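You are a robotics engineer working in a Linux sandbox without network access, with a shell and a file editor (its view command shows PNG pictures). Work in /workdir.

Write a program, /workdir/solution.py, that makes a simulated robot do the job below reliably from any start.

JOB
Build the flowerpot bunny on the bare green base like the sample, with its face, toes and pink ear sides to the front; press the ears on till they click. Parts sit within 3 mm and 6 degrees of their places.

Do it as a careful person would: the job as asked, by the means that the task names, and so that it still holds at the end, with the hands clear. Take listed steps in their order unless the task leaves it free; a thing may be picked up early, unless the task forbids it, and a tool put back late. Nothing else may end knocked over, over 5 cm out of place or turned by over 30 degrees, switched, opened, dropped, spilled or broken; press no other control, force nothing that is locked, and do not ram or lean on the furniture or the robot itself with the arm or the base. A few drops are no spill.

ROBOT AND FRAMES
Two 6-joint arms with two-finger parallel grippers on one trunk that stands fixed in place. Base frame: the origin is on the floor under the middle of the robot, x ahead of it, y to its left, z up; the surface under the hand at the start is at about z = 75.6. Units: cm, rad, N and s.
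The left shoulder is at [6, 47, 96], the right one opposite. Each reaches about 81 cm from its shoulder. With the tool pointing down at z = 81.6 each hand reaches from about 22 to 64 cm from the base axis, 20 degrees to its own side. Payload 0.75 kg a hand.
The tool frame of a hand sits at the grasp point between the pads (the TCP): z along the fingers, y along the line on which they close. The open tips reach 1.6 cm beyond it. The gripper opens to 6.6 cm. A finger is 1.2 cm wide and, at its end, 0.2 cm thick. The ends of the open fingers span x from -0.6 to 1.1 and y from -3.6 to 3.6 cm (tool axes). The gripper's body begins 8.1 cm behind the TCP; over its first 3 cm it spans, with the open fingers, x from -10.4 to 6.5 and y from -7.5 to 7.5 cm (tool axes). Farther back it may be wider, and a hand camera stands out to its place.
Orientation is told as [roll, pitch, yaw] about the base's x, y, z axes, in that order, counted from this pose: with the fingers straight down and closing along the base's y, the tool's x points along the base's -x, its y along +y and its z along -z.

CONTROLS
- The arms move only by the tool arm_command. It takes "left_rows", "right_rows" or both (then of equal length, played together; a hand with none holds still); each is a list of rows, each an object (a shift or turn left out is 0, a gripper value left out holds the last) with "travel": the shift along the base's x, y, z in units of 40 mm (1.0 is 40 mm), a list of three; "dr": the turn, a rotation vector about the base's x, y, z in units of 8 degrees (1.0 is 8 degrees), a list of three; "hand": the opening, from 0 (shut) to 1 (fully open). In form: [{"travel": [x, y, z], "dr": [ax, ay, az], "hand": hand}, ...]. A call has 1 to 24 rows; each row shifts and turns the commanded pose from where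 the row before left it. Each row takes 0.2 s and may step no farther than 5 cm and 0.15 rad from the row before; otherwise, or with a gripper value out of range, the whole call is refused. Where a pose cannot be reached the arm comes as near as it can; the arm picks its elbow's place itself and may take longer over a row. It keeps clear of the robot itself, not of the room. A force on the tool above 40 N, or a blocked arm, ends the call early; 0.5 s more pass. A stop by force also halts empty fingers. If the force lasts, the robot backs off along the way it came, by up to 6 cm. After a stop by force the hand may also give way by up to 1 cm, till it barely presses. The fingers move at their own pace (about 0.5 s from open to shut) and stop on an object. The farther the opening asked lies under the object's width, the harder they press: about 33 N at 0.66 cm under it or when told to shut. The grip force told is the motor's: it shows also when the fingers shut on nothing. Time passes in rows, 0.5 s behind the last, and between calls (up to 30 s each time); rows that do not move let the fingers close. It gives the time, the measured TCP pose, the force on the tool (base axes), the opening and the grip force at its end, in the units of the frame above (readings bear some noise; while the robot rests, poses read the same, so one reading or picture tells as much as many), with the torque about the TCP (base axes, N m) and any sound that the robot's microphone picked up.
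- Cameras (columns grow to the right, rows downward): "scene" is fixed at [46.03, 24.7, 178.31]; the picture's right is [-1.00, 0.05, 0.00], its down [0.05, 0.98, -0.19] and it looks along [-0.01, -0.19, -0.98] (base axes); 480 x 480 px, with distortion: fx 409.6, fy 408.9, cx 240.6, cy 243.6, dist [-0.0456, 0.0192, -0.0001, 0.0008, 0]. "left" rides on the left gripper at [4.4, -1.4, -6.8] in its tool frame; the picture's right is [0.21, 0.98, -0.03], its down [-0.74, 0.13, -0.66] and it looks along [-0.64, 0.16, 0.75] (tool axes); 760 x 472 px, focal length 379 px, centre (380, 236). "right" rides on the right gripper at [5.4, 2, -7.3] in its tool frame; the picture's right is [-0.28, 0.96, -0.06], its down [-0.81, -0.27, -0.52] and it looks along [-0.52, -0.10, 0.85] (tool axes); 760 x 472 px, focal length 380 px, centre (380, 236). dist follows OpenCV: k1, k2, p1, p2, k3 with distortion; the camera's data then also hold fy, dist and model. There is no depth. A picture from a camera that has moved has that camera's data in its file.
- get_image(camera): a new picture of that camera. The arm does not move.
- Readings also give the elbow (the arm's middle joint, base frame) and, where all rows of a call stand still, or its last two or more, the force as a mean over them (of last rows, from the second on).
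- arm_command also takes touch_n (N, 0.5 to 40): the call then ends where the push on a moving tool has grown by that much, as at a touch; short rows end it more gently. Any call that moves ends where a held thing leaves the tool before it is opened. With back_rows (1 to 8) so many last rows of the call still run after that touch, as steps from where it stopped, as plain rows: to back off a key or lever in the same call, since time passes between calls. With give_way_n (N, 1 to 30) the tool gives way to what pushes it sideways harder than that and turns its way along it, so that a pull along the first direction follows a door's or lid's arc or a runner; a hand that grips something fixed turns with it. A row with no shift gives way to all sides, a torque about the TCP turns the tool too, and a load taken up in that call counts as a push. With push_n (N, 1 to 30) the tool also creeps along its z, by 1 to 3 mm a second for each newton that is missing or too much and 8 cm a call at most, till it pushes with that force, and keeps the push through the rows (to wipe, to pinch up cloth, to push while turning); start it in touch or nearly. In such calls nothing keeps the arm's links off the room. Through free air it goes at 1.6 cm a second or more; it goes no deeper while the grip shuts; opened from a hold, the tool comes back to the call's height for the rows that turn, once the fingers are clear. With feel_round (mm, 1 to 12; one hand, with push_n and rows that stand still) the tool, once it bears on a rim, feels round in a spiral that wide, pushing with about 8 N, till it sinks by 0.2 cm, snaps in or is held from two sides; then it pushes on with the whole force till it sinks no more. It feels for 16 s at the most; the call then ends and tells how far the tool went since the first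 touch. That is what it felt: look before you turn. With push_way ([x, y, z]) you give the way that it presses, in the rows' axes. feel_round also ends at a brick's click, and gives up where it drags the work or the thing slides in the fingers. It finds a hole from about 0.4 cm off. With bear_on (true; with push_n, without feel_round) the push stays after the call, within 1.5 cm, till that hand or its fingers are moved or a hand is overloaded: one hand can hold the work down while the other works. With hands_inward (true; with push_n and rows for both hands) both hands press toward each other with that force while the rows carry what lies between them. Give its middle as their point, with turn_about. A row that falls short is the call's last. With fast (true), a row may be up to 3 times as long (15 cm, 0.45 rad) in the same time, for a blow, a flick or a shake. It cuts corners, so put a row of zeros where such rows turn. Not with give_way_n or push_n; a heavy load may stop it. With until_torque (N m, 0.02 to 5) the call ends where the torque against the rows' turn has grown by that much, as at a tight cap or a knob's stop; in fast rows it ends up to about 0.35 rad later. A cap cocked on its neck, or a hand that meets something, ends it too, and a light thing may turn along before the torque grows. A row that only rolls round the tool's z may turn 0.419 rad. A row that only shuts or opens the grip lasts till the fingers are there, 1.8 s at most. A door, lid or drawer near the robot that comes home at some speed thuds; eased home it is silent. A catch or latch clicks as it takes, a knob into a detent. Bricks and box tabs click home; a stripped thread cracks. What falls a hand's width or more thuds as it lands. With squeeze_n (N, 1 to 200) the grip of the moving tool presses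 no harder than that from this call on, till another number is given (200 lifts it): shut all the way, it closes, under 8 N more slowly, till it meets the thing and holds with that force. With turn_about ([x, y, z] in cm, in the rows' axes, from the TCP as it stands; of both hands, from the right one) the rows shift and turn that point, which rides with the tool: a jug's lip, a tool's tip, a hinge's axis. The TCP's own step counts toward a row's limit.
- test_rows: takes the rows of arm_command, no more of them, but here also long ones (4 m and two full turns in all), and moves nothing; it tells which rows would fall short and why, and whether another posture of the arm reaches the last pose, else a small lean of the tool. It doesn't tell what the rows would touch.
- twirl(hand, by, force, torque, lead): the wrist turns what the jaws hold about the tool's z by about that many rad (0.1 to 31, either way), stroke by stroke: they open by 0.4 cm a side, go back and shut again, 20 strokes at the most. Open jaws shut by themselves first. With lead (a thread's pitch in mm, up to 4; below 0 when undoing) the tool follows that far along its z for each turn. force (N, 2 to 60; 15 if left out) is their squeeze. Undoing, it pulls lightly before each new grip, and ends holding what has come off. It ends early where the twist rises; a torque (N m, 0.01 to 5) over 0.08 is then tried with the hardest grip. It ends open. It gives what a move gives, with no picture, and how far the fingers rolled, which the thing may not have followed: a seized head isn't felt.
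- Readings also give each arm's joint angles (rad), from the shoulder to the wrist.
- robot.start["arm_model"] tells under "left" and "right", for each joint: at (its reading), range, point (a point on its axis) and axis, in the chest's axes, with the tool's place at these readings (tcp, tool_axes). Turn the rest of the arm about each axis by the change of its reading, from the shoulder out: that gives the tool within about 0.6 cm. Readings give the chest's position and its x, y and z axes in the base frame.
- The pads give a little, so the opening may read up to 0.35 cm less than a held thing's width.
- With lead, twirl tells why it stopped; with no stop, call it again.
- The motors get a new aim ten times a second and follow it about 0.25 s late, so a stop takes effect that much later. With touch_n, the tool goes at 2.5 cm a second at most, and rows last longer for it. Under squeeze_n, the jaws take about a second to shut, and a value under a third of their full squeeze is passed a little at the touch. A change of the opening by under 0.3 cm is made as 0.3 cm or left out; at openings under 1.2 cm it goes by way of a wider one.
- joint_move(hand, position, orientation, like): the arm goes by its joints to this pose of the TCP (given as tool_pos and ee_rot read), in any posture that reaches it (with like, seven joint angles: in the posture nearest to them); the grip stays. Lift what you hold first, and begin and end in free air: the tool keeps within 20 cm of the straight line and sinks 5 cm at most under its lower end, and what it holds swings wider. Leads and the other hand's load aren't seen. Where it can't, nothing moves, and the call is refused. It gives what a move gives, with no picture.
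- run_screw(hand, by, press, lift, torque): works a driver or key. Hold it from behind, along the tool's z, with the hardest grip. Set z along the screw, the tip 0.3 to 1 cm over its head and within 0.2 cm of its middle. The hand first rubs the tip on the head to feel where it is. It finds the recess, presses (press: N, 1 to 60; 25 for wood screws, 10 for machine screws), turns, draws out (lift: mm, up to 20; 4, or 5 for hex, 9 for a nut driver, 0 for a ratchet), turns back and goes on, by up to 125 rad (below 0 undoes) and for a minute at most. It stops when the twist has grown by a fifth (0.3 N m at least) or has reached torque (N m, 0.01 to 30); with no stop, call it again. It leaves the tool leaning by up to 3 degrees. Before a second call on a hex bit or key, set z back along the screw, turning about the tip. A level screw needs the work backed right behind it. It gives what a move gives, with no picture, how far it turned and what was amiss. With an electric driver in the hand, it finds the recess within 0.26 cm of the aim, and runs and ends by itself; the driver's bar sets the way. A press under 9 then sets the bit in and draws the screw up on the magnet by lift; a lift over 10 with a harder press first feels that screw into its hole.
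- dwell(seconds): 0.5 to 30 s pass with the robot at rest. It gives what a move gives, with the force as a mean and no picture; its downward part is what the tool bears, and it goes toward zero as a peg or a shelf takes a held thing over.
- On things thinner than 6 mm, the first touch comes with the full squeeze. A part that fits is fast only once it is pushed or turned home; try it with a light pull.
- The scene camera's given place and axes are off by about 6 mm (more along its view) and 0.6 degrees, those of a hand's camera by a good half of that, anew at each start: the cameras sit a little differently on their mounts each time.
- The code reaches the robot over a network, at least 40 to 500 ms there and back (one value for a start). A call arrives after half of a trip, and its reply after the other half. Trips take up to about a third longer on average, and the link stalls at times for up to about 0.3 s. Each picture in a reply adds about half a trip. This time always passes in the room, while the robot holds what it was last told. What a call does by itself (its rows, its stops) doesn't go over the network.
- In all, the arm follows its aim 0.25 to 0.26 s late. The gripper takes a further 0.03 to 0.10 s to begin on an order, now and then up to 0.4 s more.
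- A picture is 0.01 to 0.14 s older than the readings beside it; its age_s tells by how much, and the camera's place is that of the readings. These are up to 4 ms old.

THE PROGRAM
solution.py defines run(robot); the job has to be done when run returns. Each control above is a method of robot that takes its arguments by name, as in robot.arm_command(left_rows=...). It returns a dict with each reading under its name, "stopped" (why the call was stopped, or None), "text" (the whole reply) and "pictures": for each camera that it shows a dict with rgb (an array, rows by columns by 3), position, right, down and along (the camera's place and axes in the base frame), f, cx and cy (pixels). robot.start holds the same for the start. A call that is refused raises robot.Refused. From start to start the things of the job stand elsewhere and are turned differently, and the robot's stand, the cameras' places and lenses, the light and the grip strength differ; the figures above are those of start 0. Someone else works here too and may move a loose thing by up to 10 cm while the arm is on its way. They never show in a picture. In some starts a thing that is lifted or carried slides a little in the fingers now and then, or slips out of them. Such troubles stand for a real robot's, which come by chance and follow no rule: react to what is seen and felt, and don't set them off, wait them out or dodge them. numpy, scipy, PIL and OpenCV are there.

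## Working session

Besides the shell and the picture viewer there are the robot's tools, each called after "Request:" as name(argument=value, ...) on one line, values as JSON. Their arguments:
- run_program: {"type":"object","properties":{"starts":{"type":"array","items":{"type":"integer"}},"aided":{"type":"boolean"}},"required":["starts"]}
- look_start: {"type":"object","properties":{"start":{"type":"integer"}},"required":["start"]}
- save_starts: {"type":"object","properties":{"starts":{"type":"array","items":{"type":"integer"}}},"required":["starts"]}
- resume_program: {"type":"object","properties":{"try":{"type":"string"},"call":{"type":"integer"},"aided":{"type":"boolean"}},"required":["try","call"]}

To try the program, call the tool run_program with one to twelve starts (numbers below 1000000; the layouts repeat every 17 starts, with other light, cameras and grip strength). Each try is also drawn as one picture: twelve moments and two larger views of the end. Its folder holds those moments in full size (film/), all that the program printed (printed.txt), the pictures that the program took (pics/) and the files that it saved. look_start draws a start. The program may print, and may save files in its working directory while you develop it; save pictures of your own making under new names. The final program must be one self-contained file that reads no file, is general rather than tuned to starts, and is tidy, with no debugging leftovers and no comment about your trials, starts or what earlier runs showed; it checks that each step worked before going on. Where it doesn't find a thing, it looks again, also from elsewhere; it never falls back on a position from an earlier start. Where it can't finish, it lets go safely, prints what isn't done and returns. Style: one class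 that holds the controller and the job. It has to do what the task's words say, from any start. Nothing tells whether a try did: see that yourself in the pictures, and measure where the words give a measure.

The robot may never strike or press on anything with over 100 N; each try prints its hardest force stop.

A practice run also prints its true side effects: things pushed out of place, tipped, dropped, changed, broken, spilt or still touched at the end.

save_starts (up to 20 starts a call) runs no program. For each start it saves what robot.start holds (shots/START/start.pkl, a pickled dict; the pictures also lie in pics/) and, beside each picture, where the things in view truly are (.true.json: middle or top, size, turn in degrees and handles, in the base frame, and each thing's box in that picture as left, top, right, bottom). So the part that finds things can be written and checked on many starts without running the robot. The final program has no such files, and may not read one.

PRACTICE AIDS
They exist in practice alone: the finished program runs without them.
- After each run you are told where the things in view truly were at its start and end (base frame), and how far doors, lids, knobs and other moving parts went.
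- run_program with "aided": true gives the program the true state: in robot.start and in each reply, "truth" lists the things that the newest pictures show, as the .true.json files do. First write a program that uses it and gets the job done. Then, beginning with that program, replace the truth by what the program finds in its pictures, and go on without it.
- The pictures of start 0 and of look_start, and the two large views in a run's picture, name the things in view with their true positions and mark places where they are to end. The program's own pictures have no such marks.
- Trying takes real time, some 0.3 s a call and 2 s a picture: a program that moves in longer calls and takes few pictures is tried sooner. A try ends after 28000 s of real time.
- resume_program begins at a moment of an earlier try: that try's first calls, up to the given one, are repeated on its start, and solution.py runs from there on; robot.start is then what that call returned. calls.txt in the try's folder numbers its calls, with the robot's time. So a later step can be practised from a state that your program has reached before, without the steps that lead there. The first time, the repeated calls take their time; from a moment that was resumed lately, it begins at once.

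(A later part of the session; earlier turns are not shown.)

```bash
cd /workdir && cat src/p_planning.py
```

```text
    # ------------------------------------------------------------ planning

    def other(self, arm):
        return self.arms[arm is self.arms[0]]

    def cramp(self, poses, balls, ignored):
        """The cost of balls that ride on each of some poses coming close to the table or to the things on it."""
        centres = carry(poses, balls[:, :3])
        gaps = np.minimum(centres[..., 2] - self.table, (centres[..., ::2] - TRUNK).max(-1))
        wary = self.missing("ear") and not (ignored and ignored.kind == "ear")
        for thing in self.things:
            if thing.hand is None and thing is not ignored:
                shape = SHAPES["room for ears" if thing.kind == "holder" and wary else thing.kind]
                local = carry(inverse(thing.pose), centres) / self.scale
                near = (np.maximum(shape.points.min(0) - local, local - shape.points.max(0)).max(-1)
                        < balls[:, 3] + balls[:, 4])
                gaps[near] = np.minimum(gaps[near], self.scale * depth_outside(shape, local[near]))
        risky = np.maximum(self.table + CLUTTER - centres[..., 2], centres[..., 0] - AREA[1][0]) + balls[:, 3]
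        return crowding(gaps - balls[:, 3], balls[:, 4]) + 0.15 * (risky * (balls[:, 4] >= 1.5)).max(-1, initial=0)

    def clash(self, arm, q, other_q):
        """The cost of an arm's postures coming close to the other arm, or its forearm to the things."""
        def spine(owner, angles):
            elbow, tool = links(owner, angles)
            return np.concatenate([carry(tool, HAND_SPINE), carry(elbow, np.outer([8, 16, 24], Z))], -2)
        gaps = norm(spine(arm, q)[..., None, :] - spine(self.other(arm), other_q)).min(-1)
        return crowding(gaps - 9, 4.0) + self.cramp(links(arm, q)[0], FOREARM_BALLS, None)

    def grip_cost(self, arm, tools, widths, thing, final=False):
        """The cost of holding a thing across some widths at some tool poses, which may be final, and of letting go."""
        upright, slant = -tools[..., 2, 2], abs(tools[..., 2, 1])
        play = np.where(final & (thing.kind != "paw"), 0.5, 1.0)
        cost = 0.6 * (1 - upright) + 3 * slant + LAST_RESORT * (slant > 0.2)
        cost = np.where((upright > 0.1) & (slant < 0.28), cost, np.inf)
        able = np.isfinite(cost)
        cost[able] += strain(joints_for(arm, tools[able]))
        for width, extra in grid(np.unique(widths), np.unique(play)):
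            able = np.isfinite(cost) & (widths == width) & (play == extra)
            cost[able] += self.cramp(tools[able], hand_balls(arm, width + extra, *[width] * int(width < THIN)), thing)
            cost[able] += self.cramp(links(arm, joints_for(arm, tools[able]))[0], FOREARM_BALLS, thing)
            cost[able] += 0.3 * strain(joints_for(arm, shift(5 * Z) @ tools[able]))
        return cost

    def seat_poses(self, seat):
        """The poses that a thing may have in its seat."""
        kind = SEATS[seat][0]
        return self.seat_pose(seat) @ about(Z, np.radians(range(0, 360, 15 if kind in ROUND_KINDS else 360)))

    def stopovers(self, thing, anyhow):
        """Poses on bare spots where a thing can be put down: in its usual way, or also on a side or tilted as it is."""
        room = self.room_at(np.c_[self.bare[:, :2], np.full(len(self.bare), self.table + 0.7)], thing)
        spots = []
        for index in np.argsort(-np.minimum(room, 7) - 0.1 * self.bare[:, 2]):
            if room[index] > 4 and len(spots) < 12 and all(norm(self.bare[index, :2] - spot) > 7 for spot in spots):
                spots.append(self.bare[index, :2])
        rests, up = RESTS[thing.kind][:1], self.place_of(thing)[2, :3]
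        axis, tilt = unit(np.cross(up + 1e-6 * Y, Z)), np.arctan2(norm(up[:2]), up[2])
        if anyhow and thing.kind == "head":
            rests += [norm(RESTS["head"][1]) * axis, tilt * axis]
        elif anyhow:
            rests += RESTS[thing.kind][1:3] + [tilt * axis] * (thing.hand is None)
        rests = [resting(thing.kind, rest, self.scale) for rest in rests]
        places = shift(np.c_[np.reshape(spots, (-1, 2)), np.full(len(spots), self.table)])
        return (places[:, None, None] @ about(Z, np.radians(range(0, 360, 15)))[:, None] @ rests).reshape(-1, 4, 4)

    def plan(self, thing, seat):
        """The cheapest first grip on a thing's way to its seat, and what remains to pay from each later pose."""
        grips, widths, drawbacks = grips_for(thing.kind, self.scale)
        drawbacks = drawbacks + self.random.uniform(0, 0.3 * thing.failures, len(grips))
        goals = self.seat_poses(seat)
        toppled = self.place_of(thing)[2, :3] @ turn(RESTS[thing.kind][0])[2, :3] < 0.9
        poses = np.vstack([goals, self.stopovers(thing, toppled or thing.hand)])
        final = (np.arange(len(poses)) < len(goals))[:, None]
        batches = 1 + len(poses) * len(grips) // 2000
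        costs = np.hstack([[self.grip_cost(arm, poses[some, None] @ grips, widths, thing, final[some])
                            for arm in self.arms] for some in np.array_split(range(len(poses)), batches)])
        costs = (costs + drawbacks) * np.where(final, 2, 1)
        left = np.where(final[:, 0], 0, np.inf)
        for _ in range(4):
            onward = (costs + left[:, None]).min(1, keepdims=True)
            left = np.minimum(left, (costs + onward).min((0, 2)) + REGRIP)
        tools, detours = approaches(thing.kind, self.place_of(thing), grips)
        total = [self.grip_cost(arm, tools, widths, thing) for arm in self.arms] + onward + drawbacks + detours
        side, tweak, grip = np.unravel_index(total.argmin(), total.shape)
        return Record(thing=thing, arm=self.arms[side], tool=tools[tweak, grip], grip=grips[grip], width=widths[grip],
                      cost=total.min(), poses=poses, left=left)

    def viewpoint(self, arm, marks, other_q, front, gap=2.5):
        """Joint angles from which a camera sees some marks (point, thing) well, and from another side than its mate.

        The other arm will take the postures other_q. The longer the vector front, the more a look along it is liked.
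        """
        count, target = 3000, np.mean([point for point, _ in marks], 0)
        swing, dip, roll, distance, right, down = self.random.uniform(
            [-np.pi, 0.3, -np.pi, 14, -0.45, -0.3], [np.pi, 1.12, np.pi, 34, 0.45, 0.15], (count, 6)).T
        cameras = (shift(target) @ about(Z, swing) @ about(Y, np.pi - dip) @ shift(-np.outer(distance, Z))
                   @ about(Z, roll) @ turn(np.c_[down, -right, 0 * down]))
        tools = cameras @ inverse(nudge(arm.bracket, arm.error[6:12]))
        q = joints_for(arm, tools)
        mate = self.other(arm)
        sights = np.broadcast_arrays(cameras[:, :3, 3] - target, (tool_at(mate, other_q[0]) @ mate.bracket)[:3, 3] - target)
        known = sum((np.eye(3) - unit(s)[:, None] * unit(s)[..., None]) / np.maximum(norm(s), 15)[:, None, None] ** 2
                    for s in sights) + np.diag([1e-5, 1e-5, 1.5e-3])
        cost = np.sqrt(np.linalg.inv(known).trace(axis1=1, axis2=2)) / 15 + 0.2 * strain(q) + 0.05 * norm(q - arm.q)
        cost -= np.maximum(unit(sights[0]) @ front, -0.7 * unit(sights[0]) @ front)
        best = np.argsort(cost)[:250]
        cost = cost[best] + self.cramp(tools[best], self.travel_balls(arm, gap), None)
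        cost += np.max([self.clash(arm, q[best], angles) for angles in other_q], 0)
        rival, stage = arm_blockers(mate, other_q[0], mate.width), Record(tools={mate.name: tool_at(mate, other_q[0])})
        least, choice = 50, None
        for price, index in sorted(zip(cost, best)):
            if price < least:
                for point, owner in marks:
                    blockers = [(*self.solid(t, stage), 0.1) for t in self.things if t is not owner]
                    blockers += rival + arm_blockers(arm, q[index], arm.width)[:2]
                    price += 3 * hidden(cameras[index, :3, 3], point + CLOUD, blockers).mean() / len(marks)
                least, choice = min((least, choice), (price, index), key=lambda pair: pair[0])
        if choice is None:
            return None
        print('  viewpoint %.2f dist %.0f dip %.0f front %.2f' % (least, distance[choice], np.degrees(dip[choice]), unit(sights[0][choice]) @ unit(front)))  # DEV
        return q[choice]

    def travel_balls(self, arm, gap, width=None):
        """The balls of a hand and of what it holds, each wishing for a wide gap."""
        balls = hand_balls(arm, width or arm.width)
        if arm.load:
            points = np.vstack([hull.points[::1 + len(hull.points) // 30] for hull in SHAPES[arm.load.kind].hulls])
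            balls = np.vstack([balls, np.c_[carry(arm.load.pose, points * self.scale), np.zeros((len(points), 2))]])
        return np.c_[balls[:, :4], np.full(len(balls), gap)]

    def above(self, arm, tool, least, width=None):
        """A tool pose raised, by some least height, till the hand and its load are in the open."""
        heights = least + np.arange(0, 10, 0.5)
        tools = shift(np.outer(heights, Z)) @ tool
        cost = self.cramp(tools, self.travel_balls(arm, 1.6, width), None) + 0.05 * heights
        return tools[np.argmin(cost + np.minimum(0.1 * strain(joints_for(arm, tools)), 1e3))]

    def route(self, arm, goal):
        """The cheapest of some ways through joint space, as its cost and its corners."""
        lift, balls = np.array([0, -1, 0.3, 0, 0.3, 0]), self.travel_balls(arm, 2.5)
        ways = [[]] + [[arm.q + h * lift, goal + h * lift] for h in (0.08, 0.16, 0.26, 0.38, 0.5)]
        ways += [[arm.q + h * lift, (arm.q + goal + REST) / 3 + 0.3 * lift + self.random.normal(0, 0.2, 6), goal + h * lift]
                 for h in np.linspace(0, 0.4, 12)]
        priced = []
        for way in ways:
            corners = np.array([arm.q, *way, goal])
            q = np.vstack([arm.q] + [joint_steps(arm, a, b, 1.5) for a, b in zip(corners, corners[1:])])
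            tight = self.cramp(tool_at(arm, q), balls, None) + self.clash(arm, q, self.other(arm).q)
            escaping = np.logical_and.accumulate(np.diff(tight) < 0)
            tight = np.where(escaping, np.minimum(tight[1:], 2), tight[1:])
            priced.append((0.04 * len(q) + tight.sum() + 100 * np.isinf(strain(corners[2:-2])).sum(), corners))
            if tight.sum() < 0.2:
                break
        return min(priced, key=lambda pair: pair[0])

    def travel(self, arm, goal):
        """Takes an arm to some joint angles, clear of all that is known; the other arm makes way if it must."""
        cost, corners = self.route(arm, goal)
        if cost > 30 and norm(self.other(arm).q - REST) > 0.2 and goal is not REST:
            self.travel(self.other(arm), REST)
            cost, corners = self.route(arm, goal)
        print('  travel', arm.name, 'cost %.1f' % cost, len(corners), goal.round(2))  # DEV
        if cost > 100:
            raise Setback(f"the {arm.name} arm has no free way")
        self.follow(arm, [*np.vstack([joint_steps(arm, a, b, 2.5) for a, b in zip(corners, corners[1:])]), goal])
        self.land(arm)
```

```bash
cd /workdir && cat src/o_survey.py
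```

```text
    def refit(self, thing, views, move, slack=0.0):
        """Fits a thing near its believed pose, or farther off where that is clearly better; move takes a doubt."""
        before, trials = thing.pose, []
        for doubt, reaches, handicap in SEARCHES:
            self.put(thing, before)
            lines = self.fit(views, [move(doubt)], reaches, slack=slack)
            count = sum(line.rim.sum() for line in lines) + 100
            trials.append((evidence(lines) / count - handicap, thing.pose, lines))
        _, pose, lines = max(trials, key=lambda trial: trial[0])
        self.put(thing, pose)
        return lines

    def paint_shown(self, thing, views):
        """How clearly the views show a thing's front paint where its pose puts it; below 0 where it is missing."""
        if thing.kind not in MARKS:
            return 0
        colour, facing, painted, plain = MARKS[thing.kind]
        contrast, shares = tint(colour) - tint(WHITE), []
        for view, pair in itertools.product(views, zip(painted, plain)):
            pose, eye = self.solid(thing, view)[1], view.camera[:3, 3]
            points = carry(pose, pair)
            pixels = project(view, points)
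            others = [(*self.solid(other, view), 0.1) for other in self.things if other is not thing]
            if (unit(eye - points[0]) @ pose[:3, :3] @ facing > 0.25 and (abs(pixels - view.centre) < view.centre).all()
                    and not hidden(eye, points, view.blockers + others).any()):
                tints = [tint(cv2.getRectSubPix(view.rgb, (1, 1), tuple(at))[0, 0] * view.arm.balance) for at in pixels]
                shares.append((tints[0] - tints[1]) @ contrast / (contrast @ contrast))
        self.total = shares  # DEV
        return np.clip(np.divide(shares, 0.2) - 1, -1, 1).sum()

    def best_views(self, views, point, count):
        """The views that show a point from nearest."""
        def shows(view):
            column, row = project(view, point).astype(int)
            return 15 < column < view.free.shape[1] - 15 and 15 < row < len(view.free) - 15 and view.free[row, column]
        return sorted(filter(shows, views), key=lambda view: norm(view.camera[:3, 3] - point))[:count]

    def middle_of(self, thing):
        points = SHAPES[thing.kind].hulls[0].points if thing.kind in ("base", "sample") else SHAPES[thing.kind].points
        return carry(self.place_of(thing), (points.min(0) + points.max(0)) / 2 * self.scale)

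    def group(self, thing):
        """A thing with the parts that sit on it."""
        riders = {"base": PINCHES, "head": ["ear"]}.get(thing.kind, [])
        return [thing] + sorted((t for t in self.things if t.seat is not None and t.kind in riders), key=lambda t: t.seat)

    def put(self, thing, pose):
        change = pose @ inverse(thing.pose)
        for member in self.group(thing):
            member.pose = frame((change @ member.pose)[:3, :3].T, carry(change, member.pose[:3, 3]))

    def sliding(self, thing, spread, swing, rise=0.03, tilt=0.003):
        swing *= thing.kind != "pot" or abs(thing.pose[2, 2]) < 0.7
        return self.group(thing), shift(self.middle_of(thing)), [spread, spread, rise, tilt, tilt, swing]

    def face(self, thing, views, *give):
        """Tries the turns that leave a thing's outline alike, and keeps the best."""
        poses, trials = thing.pose @ about(Z, np.linspace(0, 2 * np.pi, LOOKALIKES[thing.kind], endpoint=False)), []
        if thing.kind == "ear" and thing.pose[2, 2] < 0.7:
            poses = np.vstack([poses, poses @ shift(SHAPES["ear"].points.max() * self.scale * Z) @ about(X, np.pi)])
        views = self.best_views(views, self.middle_of(thing), len(views))
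        for pose in poses:
            self.put(thing, pose)
            lines = self.fit(views[:8], [self.sliding(thing, 0.1, 0.15, *give)], (4, 3))
            trials.append((evidence(lines) + 4 * self.paint_shown(thing, views), thing.pose, lines))
        _, pose, lines = max(trials, key=lambda trial: trial[0])
        self.put(thing, pose)
        return lines

    def room_at(self, points, ignored=None):
        """How far points lie outside the known things."""
        depths = [depth_outside(SHAPES[t.kind], carry(np.linalg.inv(self.solid(t)[1]), points))
                  for t in self.things if t is not ignored]
        return np.min([*depths, np.full(points.shape[:-1], 99)], 0)

    def nearest(self, point):
        """The thing, of those that no hand holds, that comes closest to a point."""
        return min((thing for thing in self.things if thing.hand is None), default=None,
                   key=lambda thing: depth_outside(SHAPES[thing.kind], carry(inverse(thing.pose), point) / self.scale))

    def likely_poses(self, kind, views, starts, low, high):
        """Shifted copies of the start poses, within an area, whose outlines the views show best."""
        counts = np.ceil(np.subtract(high, low) / TILE).astype(int)
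        size = np.subtract(high, low) / counts
        found = []
        for index in np.ndindex(*counts):
            tile = np.r_[low + size * index + size / 2, 0]
            near = self.best_views(views, tile + (self.table + 2) * Z, 6)
            if not near:
                continue
            cell = min(0.4, norm(near[len(near) // 2].camera[:3, 3] - tile - self.table * Z) / 90)
            spans = [np.arange(-side / 2, side / 2, cell) for side in size]
            offsets = grid(*spans, [0])
            for start in starts:
                shape, pose = self.solid(Record(kind=kind, pose=shift(tile) @ start, hand=None))
                score = sum(rim_match(view, shape, pose, offsets) for view in near) / (len(near) + 0.5)
                sheet = score.reshape(len(spans[0]), -1)
                peaks = np.flatnonzero(sheet == ndimage.maximum_filter(sheet, 7))
                found += [(score[i], tile + offsets[i], start) for i in peaks]
            found = sorted(found, key=lambda entry: -entry[0])[:600]
        for view in views:
            view.rims.clear()
        tried = []
        for score, place, start in found:
            thing = Record(kind=kind, pose=shift(place) @ start, hand=None, seat=None, goal=None, clicked=False, failures=0)
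            thing.score = score  # DEV
            middle = self.middle_of(thing)
            if sum(norm(middle - other) < 1.5 for other in tried) < 2 and self.room_at(middle) > 0.25:
                tried.append(middle)
                yield thing

    def find(self, kind, views, starts, area, wanted=1, give=(0.1, 0.003)):
        """Adds the things of a kind that the views bear out, none of them inside a thing already known."""
        trials = []
        for thing in itertools.islice(self.likely_poses(kind, views, starts, *area), 40):
            if len(trials) >= 6 and sum(merit > 0.45 for merit, _ in trials) >= 2 * wanted - 1:
                break
            near = self.best_views(views, self.middle_of(thing), 8)
            if len(near) >= 2:
                trials.append((support(self.fit(near, [self.sliding(thing, 0.3, 0.2, *give)], (8, 4))), thing))
        found = []
        for merit, thing in sorted(trials, key=lambda trial: -trial[0]):
            if len(found) < wanted and merit > 0.2 and self.room_at(self.middle_of(thing)) > 0.25:
                lines = self.face(thing, views, *give)
                thing.merit, thing.evidence = support(lines), evidence(lines)
                if thing.merit > 0.25:
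                    found.append(thing)
                    self.things.append(thing)
        print('find', kind, ['%.2f/%.2f' % (t.merit, t.score) for t in found], 'others', ['%.2f/%.2f' % (m, t.score) for m, t in trials if self.room_at(self.middle_of(t)) > .25][:6])  # DEV
        return found

    def guesses(self, kind, views, area, height):
        """For each way that a kind may lie, the likeliest further thing within an area; the best comes first."""
        found = []
        for rank, starts in enumerate(self.lying(kind, height)):
            if self.find(kind, views, starts, area, 1, (0.3, 0.08) if rank else (0.1, 0.003)):
                found.append((self.things[-1].evidence * (0.9 if rank else 1), self.things.pop()))
        return [thing for _, thing in sorted(found, key=lambda entry: -entry[0])]

    def close_views(self, point, thing=None):
        """Slanting views of a point from several sides, taken with the free hands."""
        views = []
        for arm in self.arms:
            for way in [] if arm.load else about(Z, self.random.uniform(0, 2) + np.arange(3) * 2.1)[:, :3, 0]:
                q = self.viewpoint(arm, [(point, thing)], [self.other(arm).q], 2 * way, 7)
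                if q is not None and self.route(arm, q)[0] < 10:
                    self.travel(arm, q)
                    views.append(self.snap(arm))
            if not arm.load:
                self.travel(arm, REST)
        return views

    def seek(self, kind, views, area):
        """A further thing of a kind on the table, whichever way it lies, if a closer look bears it out."""
        tried = []
        for guess in self.guesses(kind, views, area, self.table):
            middle = self.middle_of(guess)
            if len(tried) < 2 and all(norm(middle - other) > 2 for other in tried):
                tried.append(middle)
                self.things.append(guess)
                close = self.close_views(middle, guess) + self.best_views(views, middle, 2)
                self.things.pop()
                for thing in self.guesses(kind, close, (middle[:2] - 2.5, middle[:2] + 2.5), self.table)[:1]:
                    if thing.merit > SURE:
                        return thing
        return None

    def missing(self, kind):
        return sum(k == kind for k, _ in SEATS) - sum(t.kind == kind for t in self.things)

    def complete(self, views):
        """Looks for the parts that are not accounted for: for ears on their holder first, for all on the table."""
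        for holder in [t for t in self.things if t.kind == "holder" and self.missing("ear")]:
            corners = carry(self.solid(holder)[1], SHAPES["holder"].points)
            zone, top = (corners.min(0)[:2] - 0.5, corners.max(0)[:2] + 0.5), corners[:, 2].max()
            close = self.close_views(self.middle_of(holder) + 3 * Z) + views
            self.find("ear", close, self.lying("ear", top)[0], zone, self.missing("ear"))
            if self.missing("ear"):
                self.things += [ear for ear in self.guesses("ear", close, zone, top)[:1] if ear.merit > SURE + 0.05]
        for kind, _ in SEATS:
            if self.missing(kind):
                self.things += filter(None, [self.seek(kind, views, AREA)])

    def review(self, views):
        """Checks every thing against new views, and looks for those that are gone, first near by."""
        lost = []
        for thing in self.things:
            near = self.best_views(views, self.middle_of(thing), 6)
            if thing.hand is None and thing.seat is None and len(near) >= 2:
                before = thing.pose
                lines = self.fit(near, [self.sliding(thing, 0.3, 0.1, 0.1, 0.01)], (8, 4, 3))
                print('  review', thing.kind, '%.2f/%.2f' % (support(lines, thing), thing.merit), step_between(before, thing.pose).round(2))  # DEV
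                if refuted(lines, thing, 0.6 * thing.merit):
                    self.put(thing, before)
                    lost.append(thing)
                    if thing.kind == "base":
                        self.recover_place(lost.pop(), views)
                elif thing.kind in MARKS:
                    self.face(thing, views)
        for part in self.group(self.things[0])[:0:-1]:
            near = self.best_views(views, self.middle_of(part), 6)
            if len(near) >= 2 and self.is_free(part) and not self.sits_well(part, near):
                part.seat = None
                if refuted(self.fit(near, [self.sliding(part, 0.1, 0.1)], (3,)), part, 0.5 * part.merit):
                    lost.append(part)
        self.things = [t for t in self.things if all(t is not thing for thing in lost)]
        for thing in lost:
            if thing.kind != "ear":
                self.recover_place(thing, views)
        self.complete(views)

    def recover_place(self, thing, views):
        """Finds a thing again near the place that it has left; unless it is the base, it is forgotten if that fails."""
        group, centre = self.group(thing), self.middle_of(thing)[:2]
        area = AREA if thing.kind == "base" else (centre - 14, centre + 14)
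        self.things = [t for t in self.things if all(t is not member for member in group)]
        if thing.kind in PINCHES:
            found = self.seek(thing.kind, views, area)
        else:
            found = next(iter(self.guesses(thing.kind, views, area, self.table)), None)
        if found or thing.kind == "base":
            self.things = sorted(self.things + group, key=lambda t: t.kind != "base")
        if found:
            self.put(thing, found.pose)
            thing.merit = support(self.face(thing, views), thing) if len(group) > 1 else found.merit
            print('FOUND', thing.kind, thing.merit.round(2), self.middle_of(thing).round(1), thing.pose[:3, 2].round(2))  # DEV

    def seat_camera(self, arm, views):
        """Finds how a camera sits on its bracket from the fingers, which stay sharp in the mean of its pictures."""
        arm.balance = white_balance(views)
        view = Record(**vars(views[0]))
        view.rgb, view.blockers = np.mean([view.rgb for view in views], 0).astype(np.uint8), []
        jaws = Record(kind="jaws", pose=np.eye(4), hand=arm)
        l = self.fit([view], [([jaws], view.camera, [0.3] * 3 + [0.002] * 3)], (70, 40, 15, 5, 3))
        arm.error[6:12] = step_between(arm.bracket, inverse(jaws.pose) @ nudge(arm.bracket, arm.error[6:12]))
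        print('jaws', round(support(l), 2), arm.error[6:12].round(3))  # DEV

    def take_stock(self, views):
        """Calibrates the arms on the survey's views and finds the things in them."""
        self.things, self.scale = [], 1.0
        for arm in self.arms:
            self.seat_camera(arm, [view for view in views if view.arm is arm])
        self.table, self.tabletop, self.doubt = calibrate(self.arms, [self.register(view) for view in views], self.table)
        self.scale = 1.02
        for view in views:
            self.register(view)
        for kinds, rise in ((["base"], 0.3), (["sample", "holder", "head", "pot", "ruff", "carrot", "paw"], 0.1)):
            for kind in kinds:
                self.find(kind, views, self.lying(kind, self.table)[0], AREA, 1 + (kind == "paw"), (rise, 0.003))
            if not self.things:
                raise Setback("the bare base is not in sight")
            self.level(views)
        self.things = [t for t in self.things if t.merit > SURE or t.kind not in PINCHES]
        self.bare = self.bare_spots(views)

    def bare_spots(self, views):
        """Spots between the things where the table shows nothing else, as (x, y, distance from all that is odd)."""
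        spans = [np.arange(a, b, 0.5) for a, b in zip(*AREA)]
        cells = grid(*spans, [self.table])
        tints = []
        for view in views:
            seen = np.where(view.free[..., None], tint(cv2.blur(view.rgb, (5, 5)) * view.arm.balance), np.nan)
            tints.append(cv2.remap(seen, np.float32(project(view, cells)).reshape(len(spans[0]), -1, 2), None,
                                   cv2.INTER_NEAREST, borderValue=[np.nan] * 3).reshape(-1, 3))
        tints = np.sort(tints, 0)
        tints = np.nan_to_num(np.take_along_axis(tints, np.isfinite(tints).sum(0)[None] // 2, 0)[0], nan=9)
        corners = np.vstack([self.tabletop, *[carry(self.solid(t)[1], SHAPES[t.kind].points)[:, :2] for t in self.things]])
        inset = -(np.c_[cells[:, :2], np.ones(len(cells))] @ ConvexHull(corners).equations.T).max(1)
        open_table = np.hstack([self.room_at(some) for some in np.array_split(cells, 8)]) > 2.5
        odd = open_table & (norm(tints - np.median(tints[open_table & (inset > 0)], 0)) > 0.17)
        clear = np.minimum(0.5 * ndimage.distance_transform_edt(~odd.reshape(len(spans[0]), -1)).ravel(), inset + 1)
        self.chart = tints.reshape(len(spans[0]), -1, 3), clear.reshape(len(spans[0]), -1)  # DEV
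        return np.c_[cells[:, :2], clear][clear > 4.5]

    def lying(self, kind, height):
        """For each way that a kind may lie, its poses over the origin."""
        return [shift(height * Z) @ about(Z, np.radians(range(0, 360, 15) if rank else YAWS[kind]))
                @ resting(kind, rest, self.scale) for rank, rest in enumerate(RESTS[kind])]

    def level(self, views):
        """Refines calibration, scale and table height with all things resting on one level table."""
        for reaches in ((4, 4, 3), (3, 2)):
            for thing in self.things:
                thing.pose[2, 3] = self.lying(thing.kind, self.table)[0][0, 2, 3]
            moves = [self.sliding(t, 0.2, 0.05, *((0.05, 0.01) if t.kind == "carrot" else (0, 0))) for t in self.things]
            self.fit(views, moves + [(self.things, np.eye(4), 0.3 * np.eye(6)[2])], reaches, self.doubt)
            self.table = self.things[0].pose[2, 3]
        for view in views:
            self.register(view)
```

```bash
cd /workdir && cat src/r_job.py
```

```text
    # ------------------------------------------------------------ checking the work

    def seated(self, kind):
        return next((part for part in self.things if part.kind == kind and part.seat is not None), None)

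    def seat_pose(self, seat):
        """Where a part belongs: an ear on the head as that stands, any other part on the base."""
        kind, place = SEATS[seat]
        head = self.seated("head")
        if kind == "ear" and head:
            return head.pose @ shift((place - SEATS[head.seat][1]) * self.scale)
        return self.things[0].pose @ shift(np.multiply(place, self.scale))

    def twist(self, part):
        return yaw_of(inverse(self.seat_pose(part.seat)) @ part.pose)

    def skew(self, part):
        """The turn that is to be taken out of a part for it and its ears, if any, to face the front best."""
        twists = [0] + [self.twist(ear) for ear in self.group(part)[1:]]
        return self.twist(part) + (min(twists) + max(twists)) / 2

    def home(self, part):
        return self.seat_pose(part.seat) @ about(Z, self.twist(part))

    def is_free(self, part):
        """Whether a seated part could be taken off again."""
        return not part.clicked and (part.kind in ("paw", "carrot", "ear") or part is self.group(self.things[0])[-1])

    def on_base(self, seat, doubt=1.0):
        """Centres the parts in their seats; returns the moves of the whole work and of each part within its play."""
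        work = self.group(self.things[0])
        for part in work[1:]:
            self.put(part, self.home(part))
        whole = work, self.seat_pose(seat), doubt * np.array([0.2, 0.2, 0.1, 0.003, 0.003, 0.02])
        return [whole] + [self.sliding(part, *(LOOSE if part.kind in ("head", "ruff") else SNUG)) for part in work[1:]]

    def in_hand(self, arm, doubt):
        """The move of a part in the fingers; one that they hold by its flat faces can only slide between them."""
        skew = 0.001 if arm.load.width < THIN else 0.03
        return [arm.load], arm.tool @ shift(PINCH), doubt * np.array([0.15, 0.06, 0.15, skew, 0.07, skew])

    def confirm(self, arm, thing, spread):
        """Sharpens the pose of a thing, which has to be about where it is thought to be."""
        view, before = self.snap(arm), thing.pose
        lines = self.refit(thing, [view], lambda doubt: self.sliding(thing, spread * doubt, 0.05 * doubt, 0.07, 0.01))
        self.show('confirm', lines, thing)  # DEV
        stayed = norm(thing.pose[:3, 3] - before[:3, 3]) < 0.3
        if refuted(lines, thing, 0.2 if stayed else 0.3):
            self.put(thing, before)
            raise Setback(f"the {thing.kind} is not where it was")
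        self.check_front(thing, [view])

    def check_front(self, thing, views):
        """Makes sure that a thing does not face the other way than it is thought to."""
        believed, before = self.paint_shown(thing, views), thing.pose
        thing.pose = before @ about(Z, np.pi)
        print('  front', round(believed, 1), round(self.paint_shown(thing, views), 1))  # DEV
        if thing.kind != "paw" and self.paint_shown(thing, views) > believed + 1.4:
            raise Setback(f"the {thing.kind} faces the other way")
        thing.pose = before

    def check_hold(self, arm, *watchers):
        """Finds how a part sits in the fingers, in which it may have slid; returns the views that showed it."""
        views = [self.snap(eye) for eye in (arm, *watchers)]
        if not self.holds(arm):
            raise Setback(f"the {arm.load.kind} has slipped out of the fingers")
        lines = (  # DEV
        self.refit(arm.load, views, lambda doubt: self.in_hand(arm, doubt), SLACK * len(watchers))
        ); self.show('held', lines, arm.load)  # DEV
        return views

    def holds(self, arm):
        return arm.load and arm.width > arm.load.width / 2 and arm.squeeze > 3

    def sits_well(self, part, views):
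        """Fits a seated part freely and tells whether it is home; the carrot alone can come to lean in its hole."""
        lean, limit = (0.06, 0.04) if part.kind == "carrot" else (0.02, 0.1)
        spreads = np.array([0.1, 0.1, 0.2, lean, lean, 0.05])
        lines = self.refit(part, views, lambda doubt: (self.group(part), part.pose, doubt * spreads))
        miss = step_between(self.home(part), part.pose)
        print('  sits', part.kind, '%.2f' % support(lines, part), miss[:5].round(2), 'twist %.1f' % np.degrees(self.twist(part)))  # DEV
        return not refuted(lines, part, 0.18) and norm(miss[:3]) < 0.3 and norm(miss[3:]) < limit

    def inspect(self, seat, parts):
        """Measures with both cameras how the work stands, and makes sure that some parts sit in their places."""
        views = [self.snap(arm) for arm in self.arms]
        lines = self.fit(views, self.on_base(seat), (12, 5, 3, 3), slack=SLACK)
        self.show('seated', lines, parts[0])  # DEV
        if refuted(lines, self.things[0], 0.2):
            raise Setback("the base is not where it was")
        for part in parts:
            before = part.pose
            if not self.sits_well(part, views) and self.is_free(part):
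                raise Setback(f"the {part.kind} does not sit in its place")
            self.put(part, before)

    # ------------------------------------------------------------ handling the parts

    def grasp(self, plan):
        """Shuts a hand on a thing; returns the pose that the thing then has relative to the tool."""
        arm, thing = plan.arm, plan.thing
        whole = thing if thing.seat is None else self.things[0]
        approach = inverse(thing.pose) @ plan.tool
        top = carry(self.solid(thing)[1], SHAPES[thing.kind].points)[:, 2].max()
        clear = top - carry(plan.tool, PINCH)[2] + 1.2
        self.travel(arm, joints_for(arm, self.above(arm, plan.tool, clear + 2)))
        self.confirm(arm, whole, 0.3)
        self.set_fingers(arm, plan.width + 1.0)
        self.creep(arm, shift(clear * Z) @ thing.pose @ approach, 0.15)
        self.confirm(arm, whole, 0.1)
        self.creep(arm, shift(0.5 * Z) @ thing.pose @ approach)
        self.glide(arm, thing.pose @ approach)
        print('  at', (arm.tool - thing.pose @ approach)[:3, 3].round(2))  # DEV
        self.set_fingers(arm, 0, squeeze_n=40 if thing.kind == "ear" else 20)
        print('  width', arm.width, plan.width)  # DEV
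        if abs(arm.width - plan.width) > 0.55:
            self.set_fingers(arm, max(arm.width, plan.width) + 1.0)
            raise Setback(f"the grip on the {thing.kind} missed")
        slip = carry(inverse(arm.tool) @ thing.pose @ approach, PINCH) - PINCH
        return shift(slip * [1, 0, 1]) @ inverse(plan.grip)

    def pick(self, plan):
        arm, thing = plan.arm, plan.thing
        thing.pose, thing.hand, thing.width, arm.load = self.grasp(plan), arm, arm.width, thing
        self.glide(arm, self.above(arm, arm.tool, 3))
        self.check_hold(arm)

    def release(self, arm):
        """Opens a hand as far as the things beside it allow, and takes it away."""
        if arm.load:
            arm.load.pose, arm.load.hand, arm.load = self.place_of(arm.load), None, None
        between = self.nearest(carry(arm.tool, PINCH))
        self.set_fingers(arm, min(arm.width + np.array([0.5, 0.7, 1.0, 1.4]),
                                  key=lambda width: self.cramp(arm.tool, hand_balls(arm, width), between) - width))
        print('  released', between and between.kind, arm.width)  # DEV
        self.glide(arm, self.above(arm, arm.tool, 4, OPEN))
        self.land(arm)
        self.set_fingers(arm, OPEN)

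    def put_down(self, arm, pose):
        thing = arm.load
        self.travel(arm, joints_for(arm, self.above(arm, pose @ inverse(thing.pose), 3)))
        self.check_hold(arm)
        self.creep(arm, shift(0.7 * Z) @ pose @ inverse(thing.pose), 0.2)
        self.glide(arm, shift(-0.2 * Z) @ pose @ inverse(thing.pose), 0.4)
        print('  at', (self.place_of(thing) - pose)[:3, 3].round(2))  # DEV
        self.release(arm)
        thing.pose = pose
        self.confirm(arm, thing, 0.4)

    def lay_aside(self, arm):
        """Puts what a hand holds on the table, on whichever side is handiest."""
        poses = self.stopovers(arm.load, True)
        costs = self.grip_cost(arm, poses @ inverse(arm.load.pose), arm.load.width, arm.load) - 2 * poses[:, 2, 2]
        if costs.min(initial=np.inf) > 200:
            raise Setback(f"there is no place to put the {arm.load.kind} down")
        self.put_down(arm, poses[costs.argmin()])

    # ------------------------------------------------------------ seating the parts

    def over(self, arm, height):
        """The tool pose that holds a part some height above the seat that it is bound for."""
        return shift(height * Z) @ self.seat_pose(arm.load.goal) @ arm.load.spin @ inverse(arm.load.pose)

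    def mouth(self, arm):
        """The point, on the tool, at which a held part's hole or pin begins to fit closely."""
        clear, entry = ENTRIES[arm.load.kind]
        return carry(arm.load.pose, (clear - entry) * self.scale * Z)

    def offset(self, arm):
        return carry(arm.tool, self.mouth(arm)) - carry(self.over(arm, 0), self.mouth(arm))

    def watch(self, watcher, marks, other_tools, frontal):
        """Brings a camera to where it will see some marks past the other hand, and checks the base from there."""
        other_q = joints_for(self.other(watcher), np.array(other_tools))
        q = self.viewpoint(watcher, marks, other_q, -frontal * self.things[0].pose[:3, 1])
        if q is None:
            raise Setback(f"the {watcher.name} camera has no view of the work")
        self.travel(watcher, q)
        self.confirm(watcher, self.things[0], 0.2)

    def sight(self, arm, doubt):
        """Measures a held part against the work with both cameras; returns their views."""
        before = self.offset(arm)  # DEV
        views = self.check_hold(arm, self.other(arm))
        lines = self.fit(views, [self.in_hand(arm, doubt), *self.on_base(arm.load.goal, doubt)], (12, 5, 3, 3), slack=SLACK)
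        self.show('sight', lines, arm.load)  # DEV
        print('  offset', before.round(2), self.offset(arm).round(2), np.degrees(step_between(self.over(arm, 0), arm.tool)[3:]).round(1))  # DEV
        for subject in (self.things[0], arm.load):
            if refuted(lines, subject, 0.2):
                raise Setback(f"the {subject.kind} is not where it should be")
        return views

    def thread(self, arm):
        """Starts a held part on its peg or in its hole while the other hand's camera watches."""
        part = arm.load
        clear, entry = np.multiply(ENTRIES[part.kind], self.scale)
        peg = carry(self.seat_pose(part.goal), clear * Z)
        self.watch(self.other(arm), [(peg, self.nearest(peg)), (peg + 2 * Z, part)],
                   [self.over(arm, height) for height in (clear + 1.5, 0, clear + 5)],
                   {"ear": 2.5, "head": 1.5}.get(part.kind, 0))
        self.travel(arm, joints_for(arm, self.above(arm, self.over(arm, clear), 3)))
        self.check_hold(arm)
        self.creep(arm, self.over(arm, clear + 1.5), 0.2)
        self.check_front(part, self.sight(arm, 1.0))
        for radius in np.linspace(0.17, 0.3, 6) - 0.05 * (part.kind == "ear"):
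            self.creep(arm, self.over(arm, entry + 0.5), 0.15, self.mouth(arm))
            self.sight(arm, 0.7)
            self.creep(arm, self.over(arm, entry + 0.3), 0.08, self.mouth(arm))
            self.wiggle(arm, self.over(arm, entry - 0.7), 0.8, radius)
            print('  down', (self.offset(arm) - entry * Z).round(2), self.reply[arm.name + '_contact_force'])  # DEV
            if self.offset(arm)[2] < entry - 0.4:
                return
            self.sight(arm, 0.5)  # DEV
            self.glide(arm, shift(0.8 * Z) @ arm.tool)
        raise Setback(f"the {part.kind} does not go on")

    def line_up(self, arm, q):
        """Swivels the head by its peg into line with a held ear; returns the side shift that keeps it so under a push."""
        aside, force = np.zeros(3), 0
        for attempt in range(40):
            self.sight(arm, 0.5)
            seat = self.seat_pose(arm.load.goal)
            twist = yaw_of(inverse(seat) @ self.place_of(arm.load))
            if abs(twist) < min(0.028 + 0.003 * attempt, 0.055) + 0.015 * (force > 0):
                force += 2
            elif force:
                force = 0
            else:
                lever = seat[:3, 3] - self.seated("head").pose[:3, 3]
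                aside = aside + np.cross(Z, lever) * np.clip(0.7 * twist + 0.012 * np.sign(twist), -0.08, 0.08)
            if force > 4 or arm.load.clicked:
                return aside
            if norm(aside) > 0.65:
                break
            self.bear(arm, q, self.mouth(arm), force, aside)
        return None

    def click_on(self, arm):
        """Presses a held ear ever harder till it clicks, provided that the head can be lined up with it."""
        q = arm.q
        aside = self.line_up(arm, q)
        for force in (7, 10, 13, 16, 20, 24, 28):
            if aside is not None and not arm.load.clicked and self.offset(arm)[2] > -0.45:
                self.bear(arm, q, self.mouth(arm), force, aside)
        self.relax(arm)

    def is_fast(self, arm):
        """Pulls lightly at a held ear and tells whether the head comes along."""
        head, low = self.seated("head"), arm.tool
        self.glide(arm, shift(0.5 * Z) @ low)
        self.sits_well(head, self.check_hold(arm, self.other(arm)))
        fast = step_between(self.home(head), head.pose)[2] > 0.15 > self.offset(arm)[2]
        print('  PULL', step_between(self.home(head), head.pose).round(2), self.offset(arm).round(2))  # DEV
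        self.glide(arm, low)
        self.put(head, self.home(head))
        return fast

    def leave_seated(self, arm):
        part = arm.load
        print('  home', self.offset(arm).round(2), self.reply[arm.name + '_contact_force'])  # DEV
        part.pose, part.seat, part.hand, arm.load = self.seat_pose(part.goal) @ part.spin, part.goal, None, None
        self.release(arm)
        self.inspect(part.seat, [part])

    def insert(self, arm, seat, pose):
        arm.load.goal, arm.load.spin = seat, inverse(self.seat_pose(seat)) @ pose
        self.thread(arm)
        if arm.load.kind == "ear":
            self.click_on(arm)
        else:
            depth = -0.08 if arm.load.kind == "carrot" else 0.4
            self.wiggle(arm, self.over(arm, -depth), self.offset(arm)[2] + depth, 0.08)
            self.relax(arm)
        self.leave_seated(arm)

    def take_in_seat(self, part):
        """Shuts a hand, with room to straighten it, on a seated part; returns the arm and the part's pose on its tool."""
        grips, widths, drawbacks = grips_for(part.kind, self.scale)
        tools = part.pose @ about(Z, [0, np.clip(-self.skew(part), -0.7, 0.7)])[:, None] @ grips
        costs = [self.grip_cost(arm, tools, widths, part).sum(0) for arm in self.arms] + drawbacks
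        side, grip = np.unravel_index((costs + self.random.uniform(0, 0.2, costs.shape)).argmin(), costs.shape)
        print('PLAN in seat', part.kind, np.degrees(self.twist(part)).round(1), costs[side, grip].round(2))  # DEV
        if costs[side, grip] > 50:
            raise Setback(f"no hand gets at the {part.kind} in its seat")
        plan = Record(arm=self.arms[side], thing=part, tool=tools[0, grip], grip=grips[grip], width=widths[grip])
        marks = [(point, part) for point in carry(self.solid(part)[1], MARKS[part.kind][2])]
        self.watch(self.other(plan.arm), marks, [*tools[:, grip], shift(8 * Z) @ plan.tool], 2.5)
        return plan.arm, self.grasp(plan)

    def press_again(self, ear):
        """Presses an ear once more with a new grip; since a click can go unheard, a silent one is tried by a pull."""
        arm, ear.pose = self.take_in_seat(ear)
        ear.seat, ear.hand, ear.width, arm.load = None, arm, arm.width, ear
        self.click_on(arm)
        ear.clicked = ear.clicked or self.is_fast(arm)
        self.leave_seated(arm)
        if not ear.clicked:
            raise Setback("the ear does not click")

    def true_up(self, head):
        """Takes the head where it sits and turns its face to the front."""
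        arm, _ = self.take_in_seat(head)
        for limit in (0.7, 0.1, 0.1):
            self.inspect(head.seat, [head])
            if abs(self.skew(head)) > 0.015:
                hold = inverse(arm.tool) @ head.pose
                self.glide(arm, head.pose @ about(Z, np.clip(-self.skew(head), -limit, limit)) @ inverse(hold))
                self.put(head, arm.tool @ hold)
        self.release(arm)
        self.inspect(head.seat, [head])

    # ------------------------------------------------------------ the job

    def survey(self):
        """Postures from which a hand's camera overlooks the table, a little different each time."""
        return [*SURVEY + self.random.uniform(-0.05, 0.05, SURVEY.shape) * [1, 0.4, 0.4, 1, 1, 2], REST]

    def first_look(self):
        views = []
        for arm in self.arms:
            self.follow(arm, list(joint_steps(arm, arm.q, REST, 3.5)))
        for arm in self.arms:
            for q in self.survey():
                self.follow(arm, [*joint_steps(arm, arm.q, q, 3.5), q])
                self.land(arm)
                views.append(self.snap(arm))
        self.take_stock(views)
        self.complete(views)

    def back_off(self):
        for arm in self.arms:
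            if arm.load and arm.load.clicked:
                self.leave_seated(arm)
            elif self.holds(arm):
                self.glide(arm, self.above(arm, arm.tool, 2))
            elif arm.load or arm.width < OPEN - 0.3 or arm.tool[2, 3] < self.table + 20:
                self.release(arm)

    def look_again(self):
        """Backs the hands off and surveys the table anew with those that are free."""
        self.back_off()
        free, views = [arm for arm in self.arms if not arm.load], []
        for arm in free:
            self.travel(arm, REST)
        for arm in free:
            for q in self.survey():
                if self.route(arm, q)[0] < 10:
                    self.travel(arm, q)
                    views.append(self.snap(arm))
        self.review(views)

    def last_look(self):
        """Checks the finished bunny from the front."""
        parts = self.group(self.things[0])[1:]
        for arm in self.arms:
            self.watch(arm, [(self.middle_of(part), part) for part in parts], [self.other(arm).tool], 2.5)
        self.inspect(self.seated("ruff").seat, parts)

    def advance(self, seat):
        """Takes a part one leg of its way: into its seat, or to a bare spot for a better grip."""
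        kind = SEATS[seat][0]
        loose = [arm.load for arm in self.arms if arm.load] or [t for t in self.things if t.kind == kind and t.seat is None]
        if not loose:
            raise Setback(f"no loose {kind} is in sight")
        if loose[0].kind != kind:
            return self.lay_aside(loose[0].hand)
        plan = min((self.plan(thing, seat) for thing in loose), key=lambda plan: plan.cost)
        thing = plan.thing
        print('PLAN', seat, kind, plan.arm.name, round(plan.cost, 2))  # DEV
        thing.failures += 1
        if not thing.hand:
            if plan.cost > (50 if thing.failures < 3 else 170):
                raise Setback(f"no grip gets the {kind} to its seat")
            self.pick(plan)
        final = plan.left == 0
        costs = self.grip_cost(thing.hand, plan.poses @ inverse(thing.pose), thing.width, thing, final)
        costs = costs * np.where(final, 2, 1) + plan.left + 20 * final * (thing.failures % 4 == 0)
        if costs.min() > 100:
            self.lay_aside(thing.hand)
        elif final[costs.argmin()]:
            self.insert(thing.hand, seat, plan.poses[costs.argmin()])
        else:
            self.put_down(thing.hand, plan.poses[costs.argmin()])
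        thing.failures -= thing.failures % 4 > 0

    def empty_seats(self):
        return [seat for seat in range(len(SEATS)) if all(t.seat != seat for t in self.things)]

    def head_askew(self):
        head = self.seated("head")
        return head and abs(self.skew(head)) > (0.2 if self.empty_seats() else 0.04)

    def loose_ears(self):
        return [t for t in self.things if t.kind == "ear" and t.seat is not None and not t.clicked]

    def step(self):
        """Does the next thing that the bunny needs; returns whether it stands finished."""
        hands_free = not any(arm.load for arm in self.arms)
        if not self.things:
            self.first_look()
        elif self.loose_ears() and hands_free:
            self.press_again(self.loose_ears()[0])
        elif self.head_askew() and hands_free:
            self.true_up(self.seated("head"))
        elif self.empty_seats():
            self.advance(self.empty_seats()[0])
        else:
            self.last_look()
            return not self.head_askew()
        return False

    def wind_up(self):
        """Puts down whatever is held, takes the hands away and tells what is not done."""
        for _ in range(4):
            try:
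                self.back_off()
                for arm in self.arms:
                    if arm.load:
                        self.lay_aside(arm)
                    self.travel(arm, REST)
                break
            except (Setback, self.robot.Refused) as setback:
                print(f"Setback: {setback}")
        undone = [f"the {SEATS[seat][0]} is not in its seat" for seat in self.empty_seats()]
        undone += ["an ear has not clicked"] * len(self.loose_ears()) + ["the head is askew"] * bool(self.head_askew())
        print("Not done: " + "; ".join(undone) if undone else "The bunny is built.")

    def work(self):
        unsure, setbacks = False, 0
        for _ in range(MOST_STEPS):
            self.checkpoint()  # DEV
            try:
                if unsure and self.things:
                    self.look_again()
                elif self.step():
                    break
                unsure = False
            except (Setback, self.robot.Refused) as setback:
                print(f"Setback: {setback}")
                unsure, setbacks = True, setbacks + 1
                if setbacks > MOST_SETBACKS:
                    break
        self.wind_up()


def run(robot):
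    BunnyBuilder(robot).work()
```

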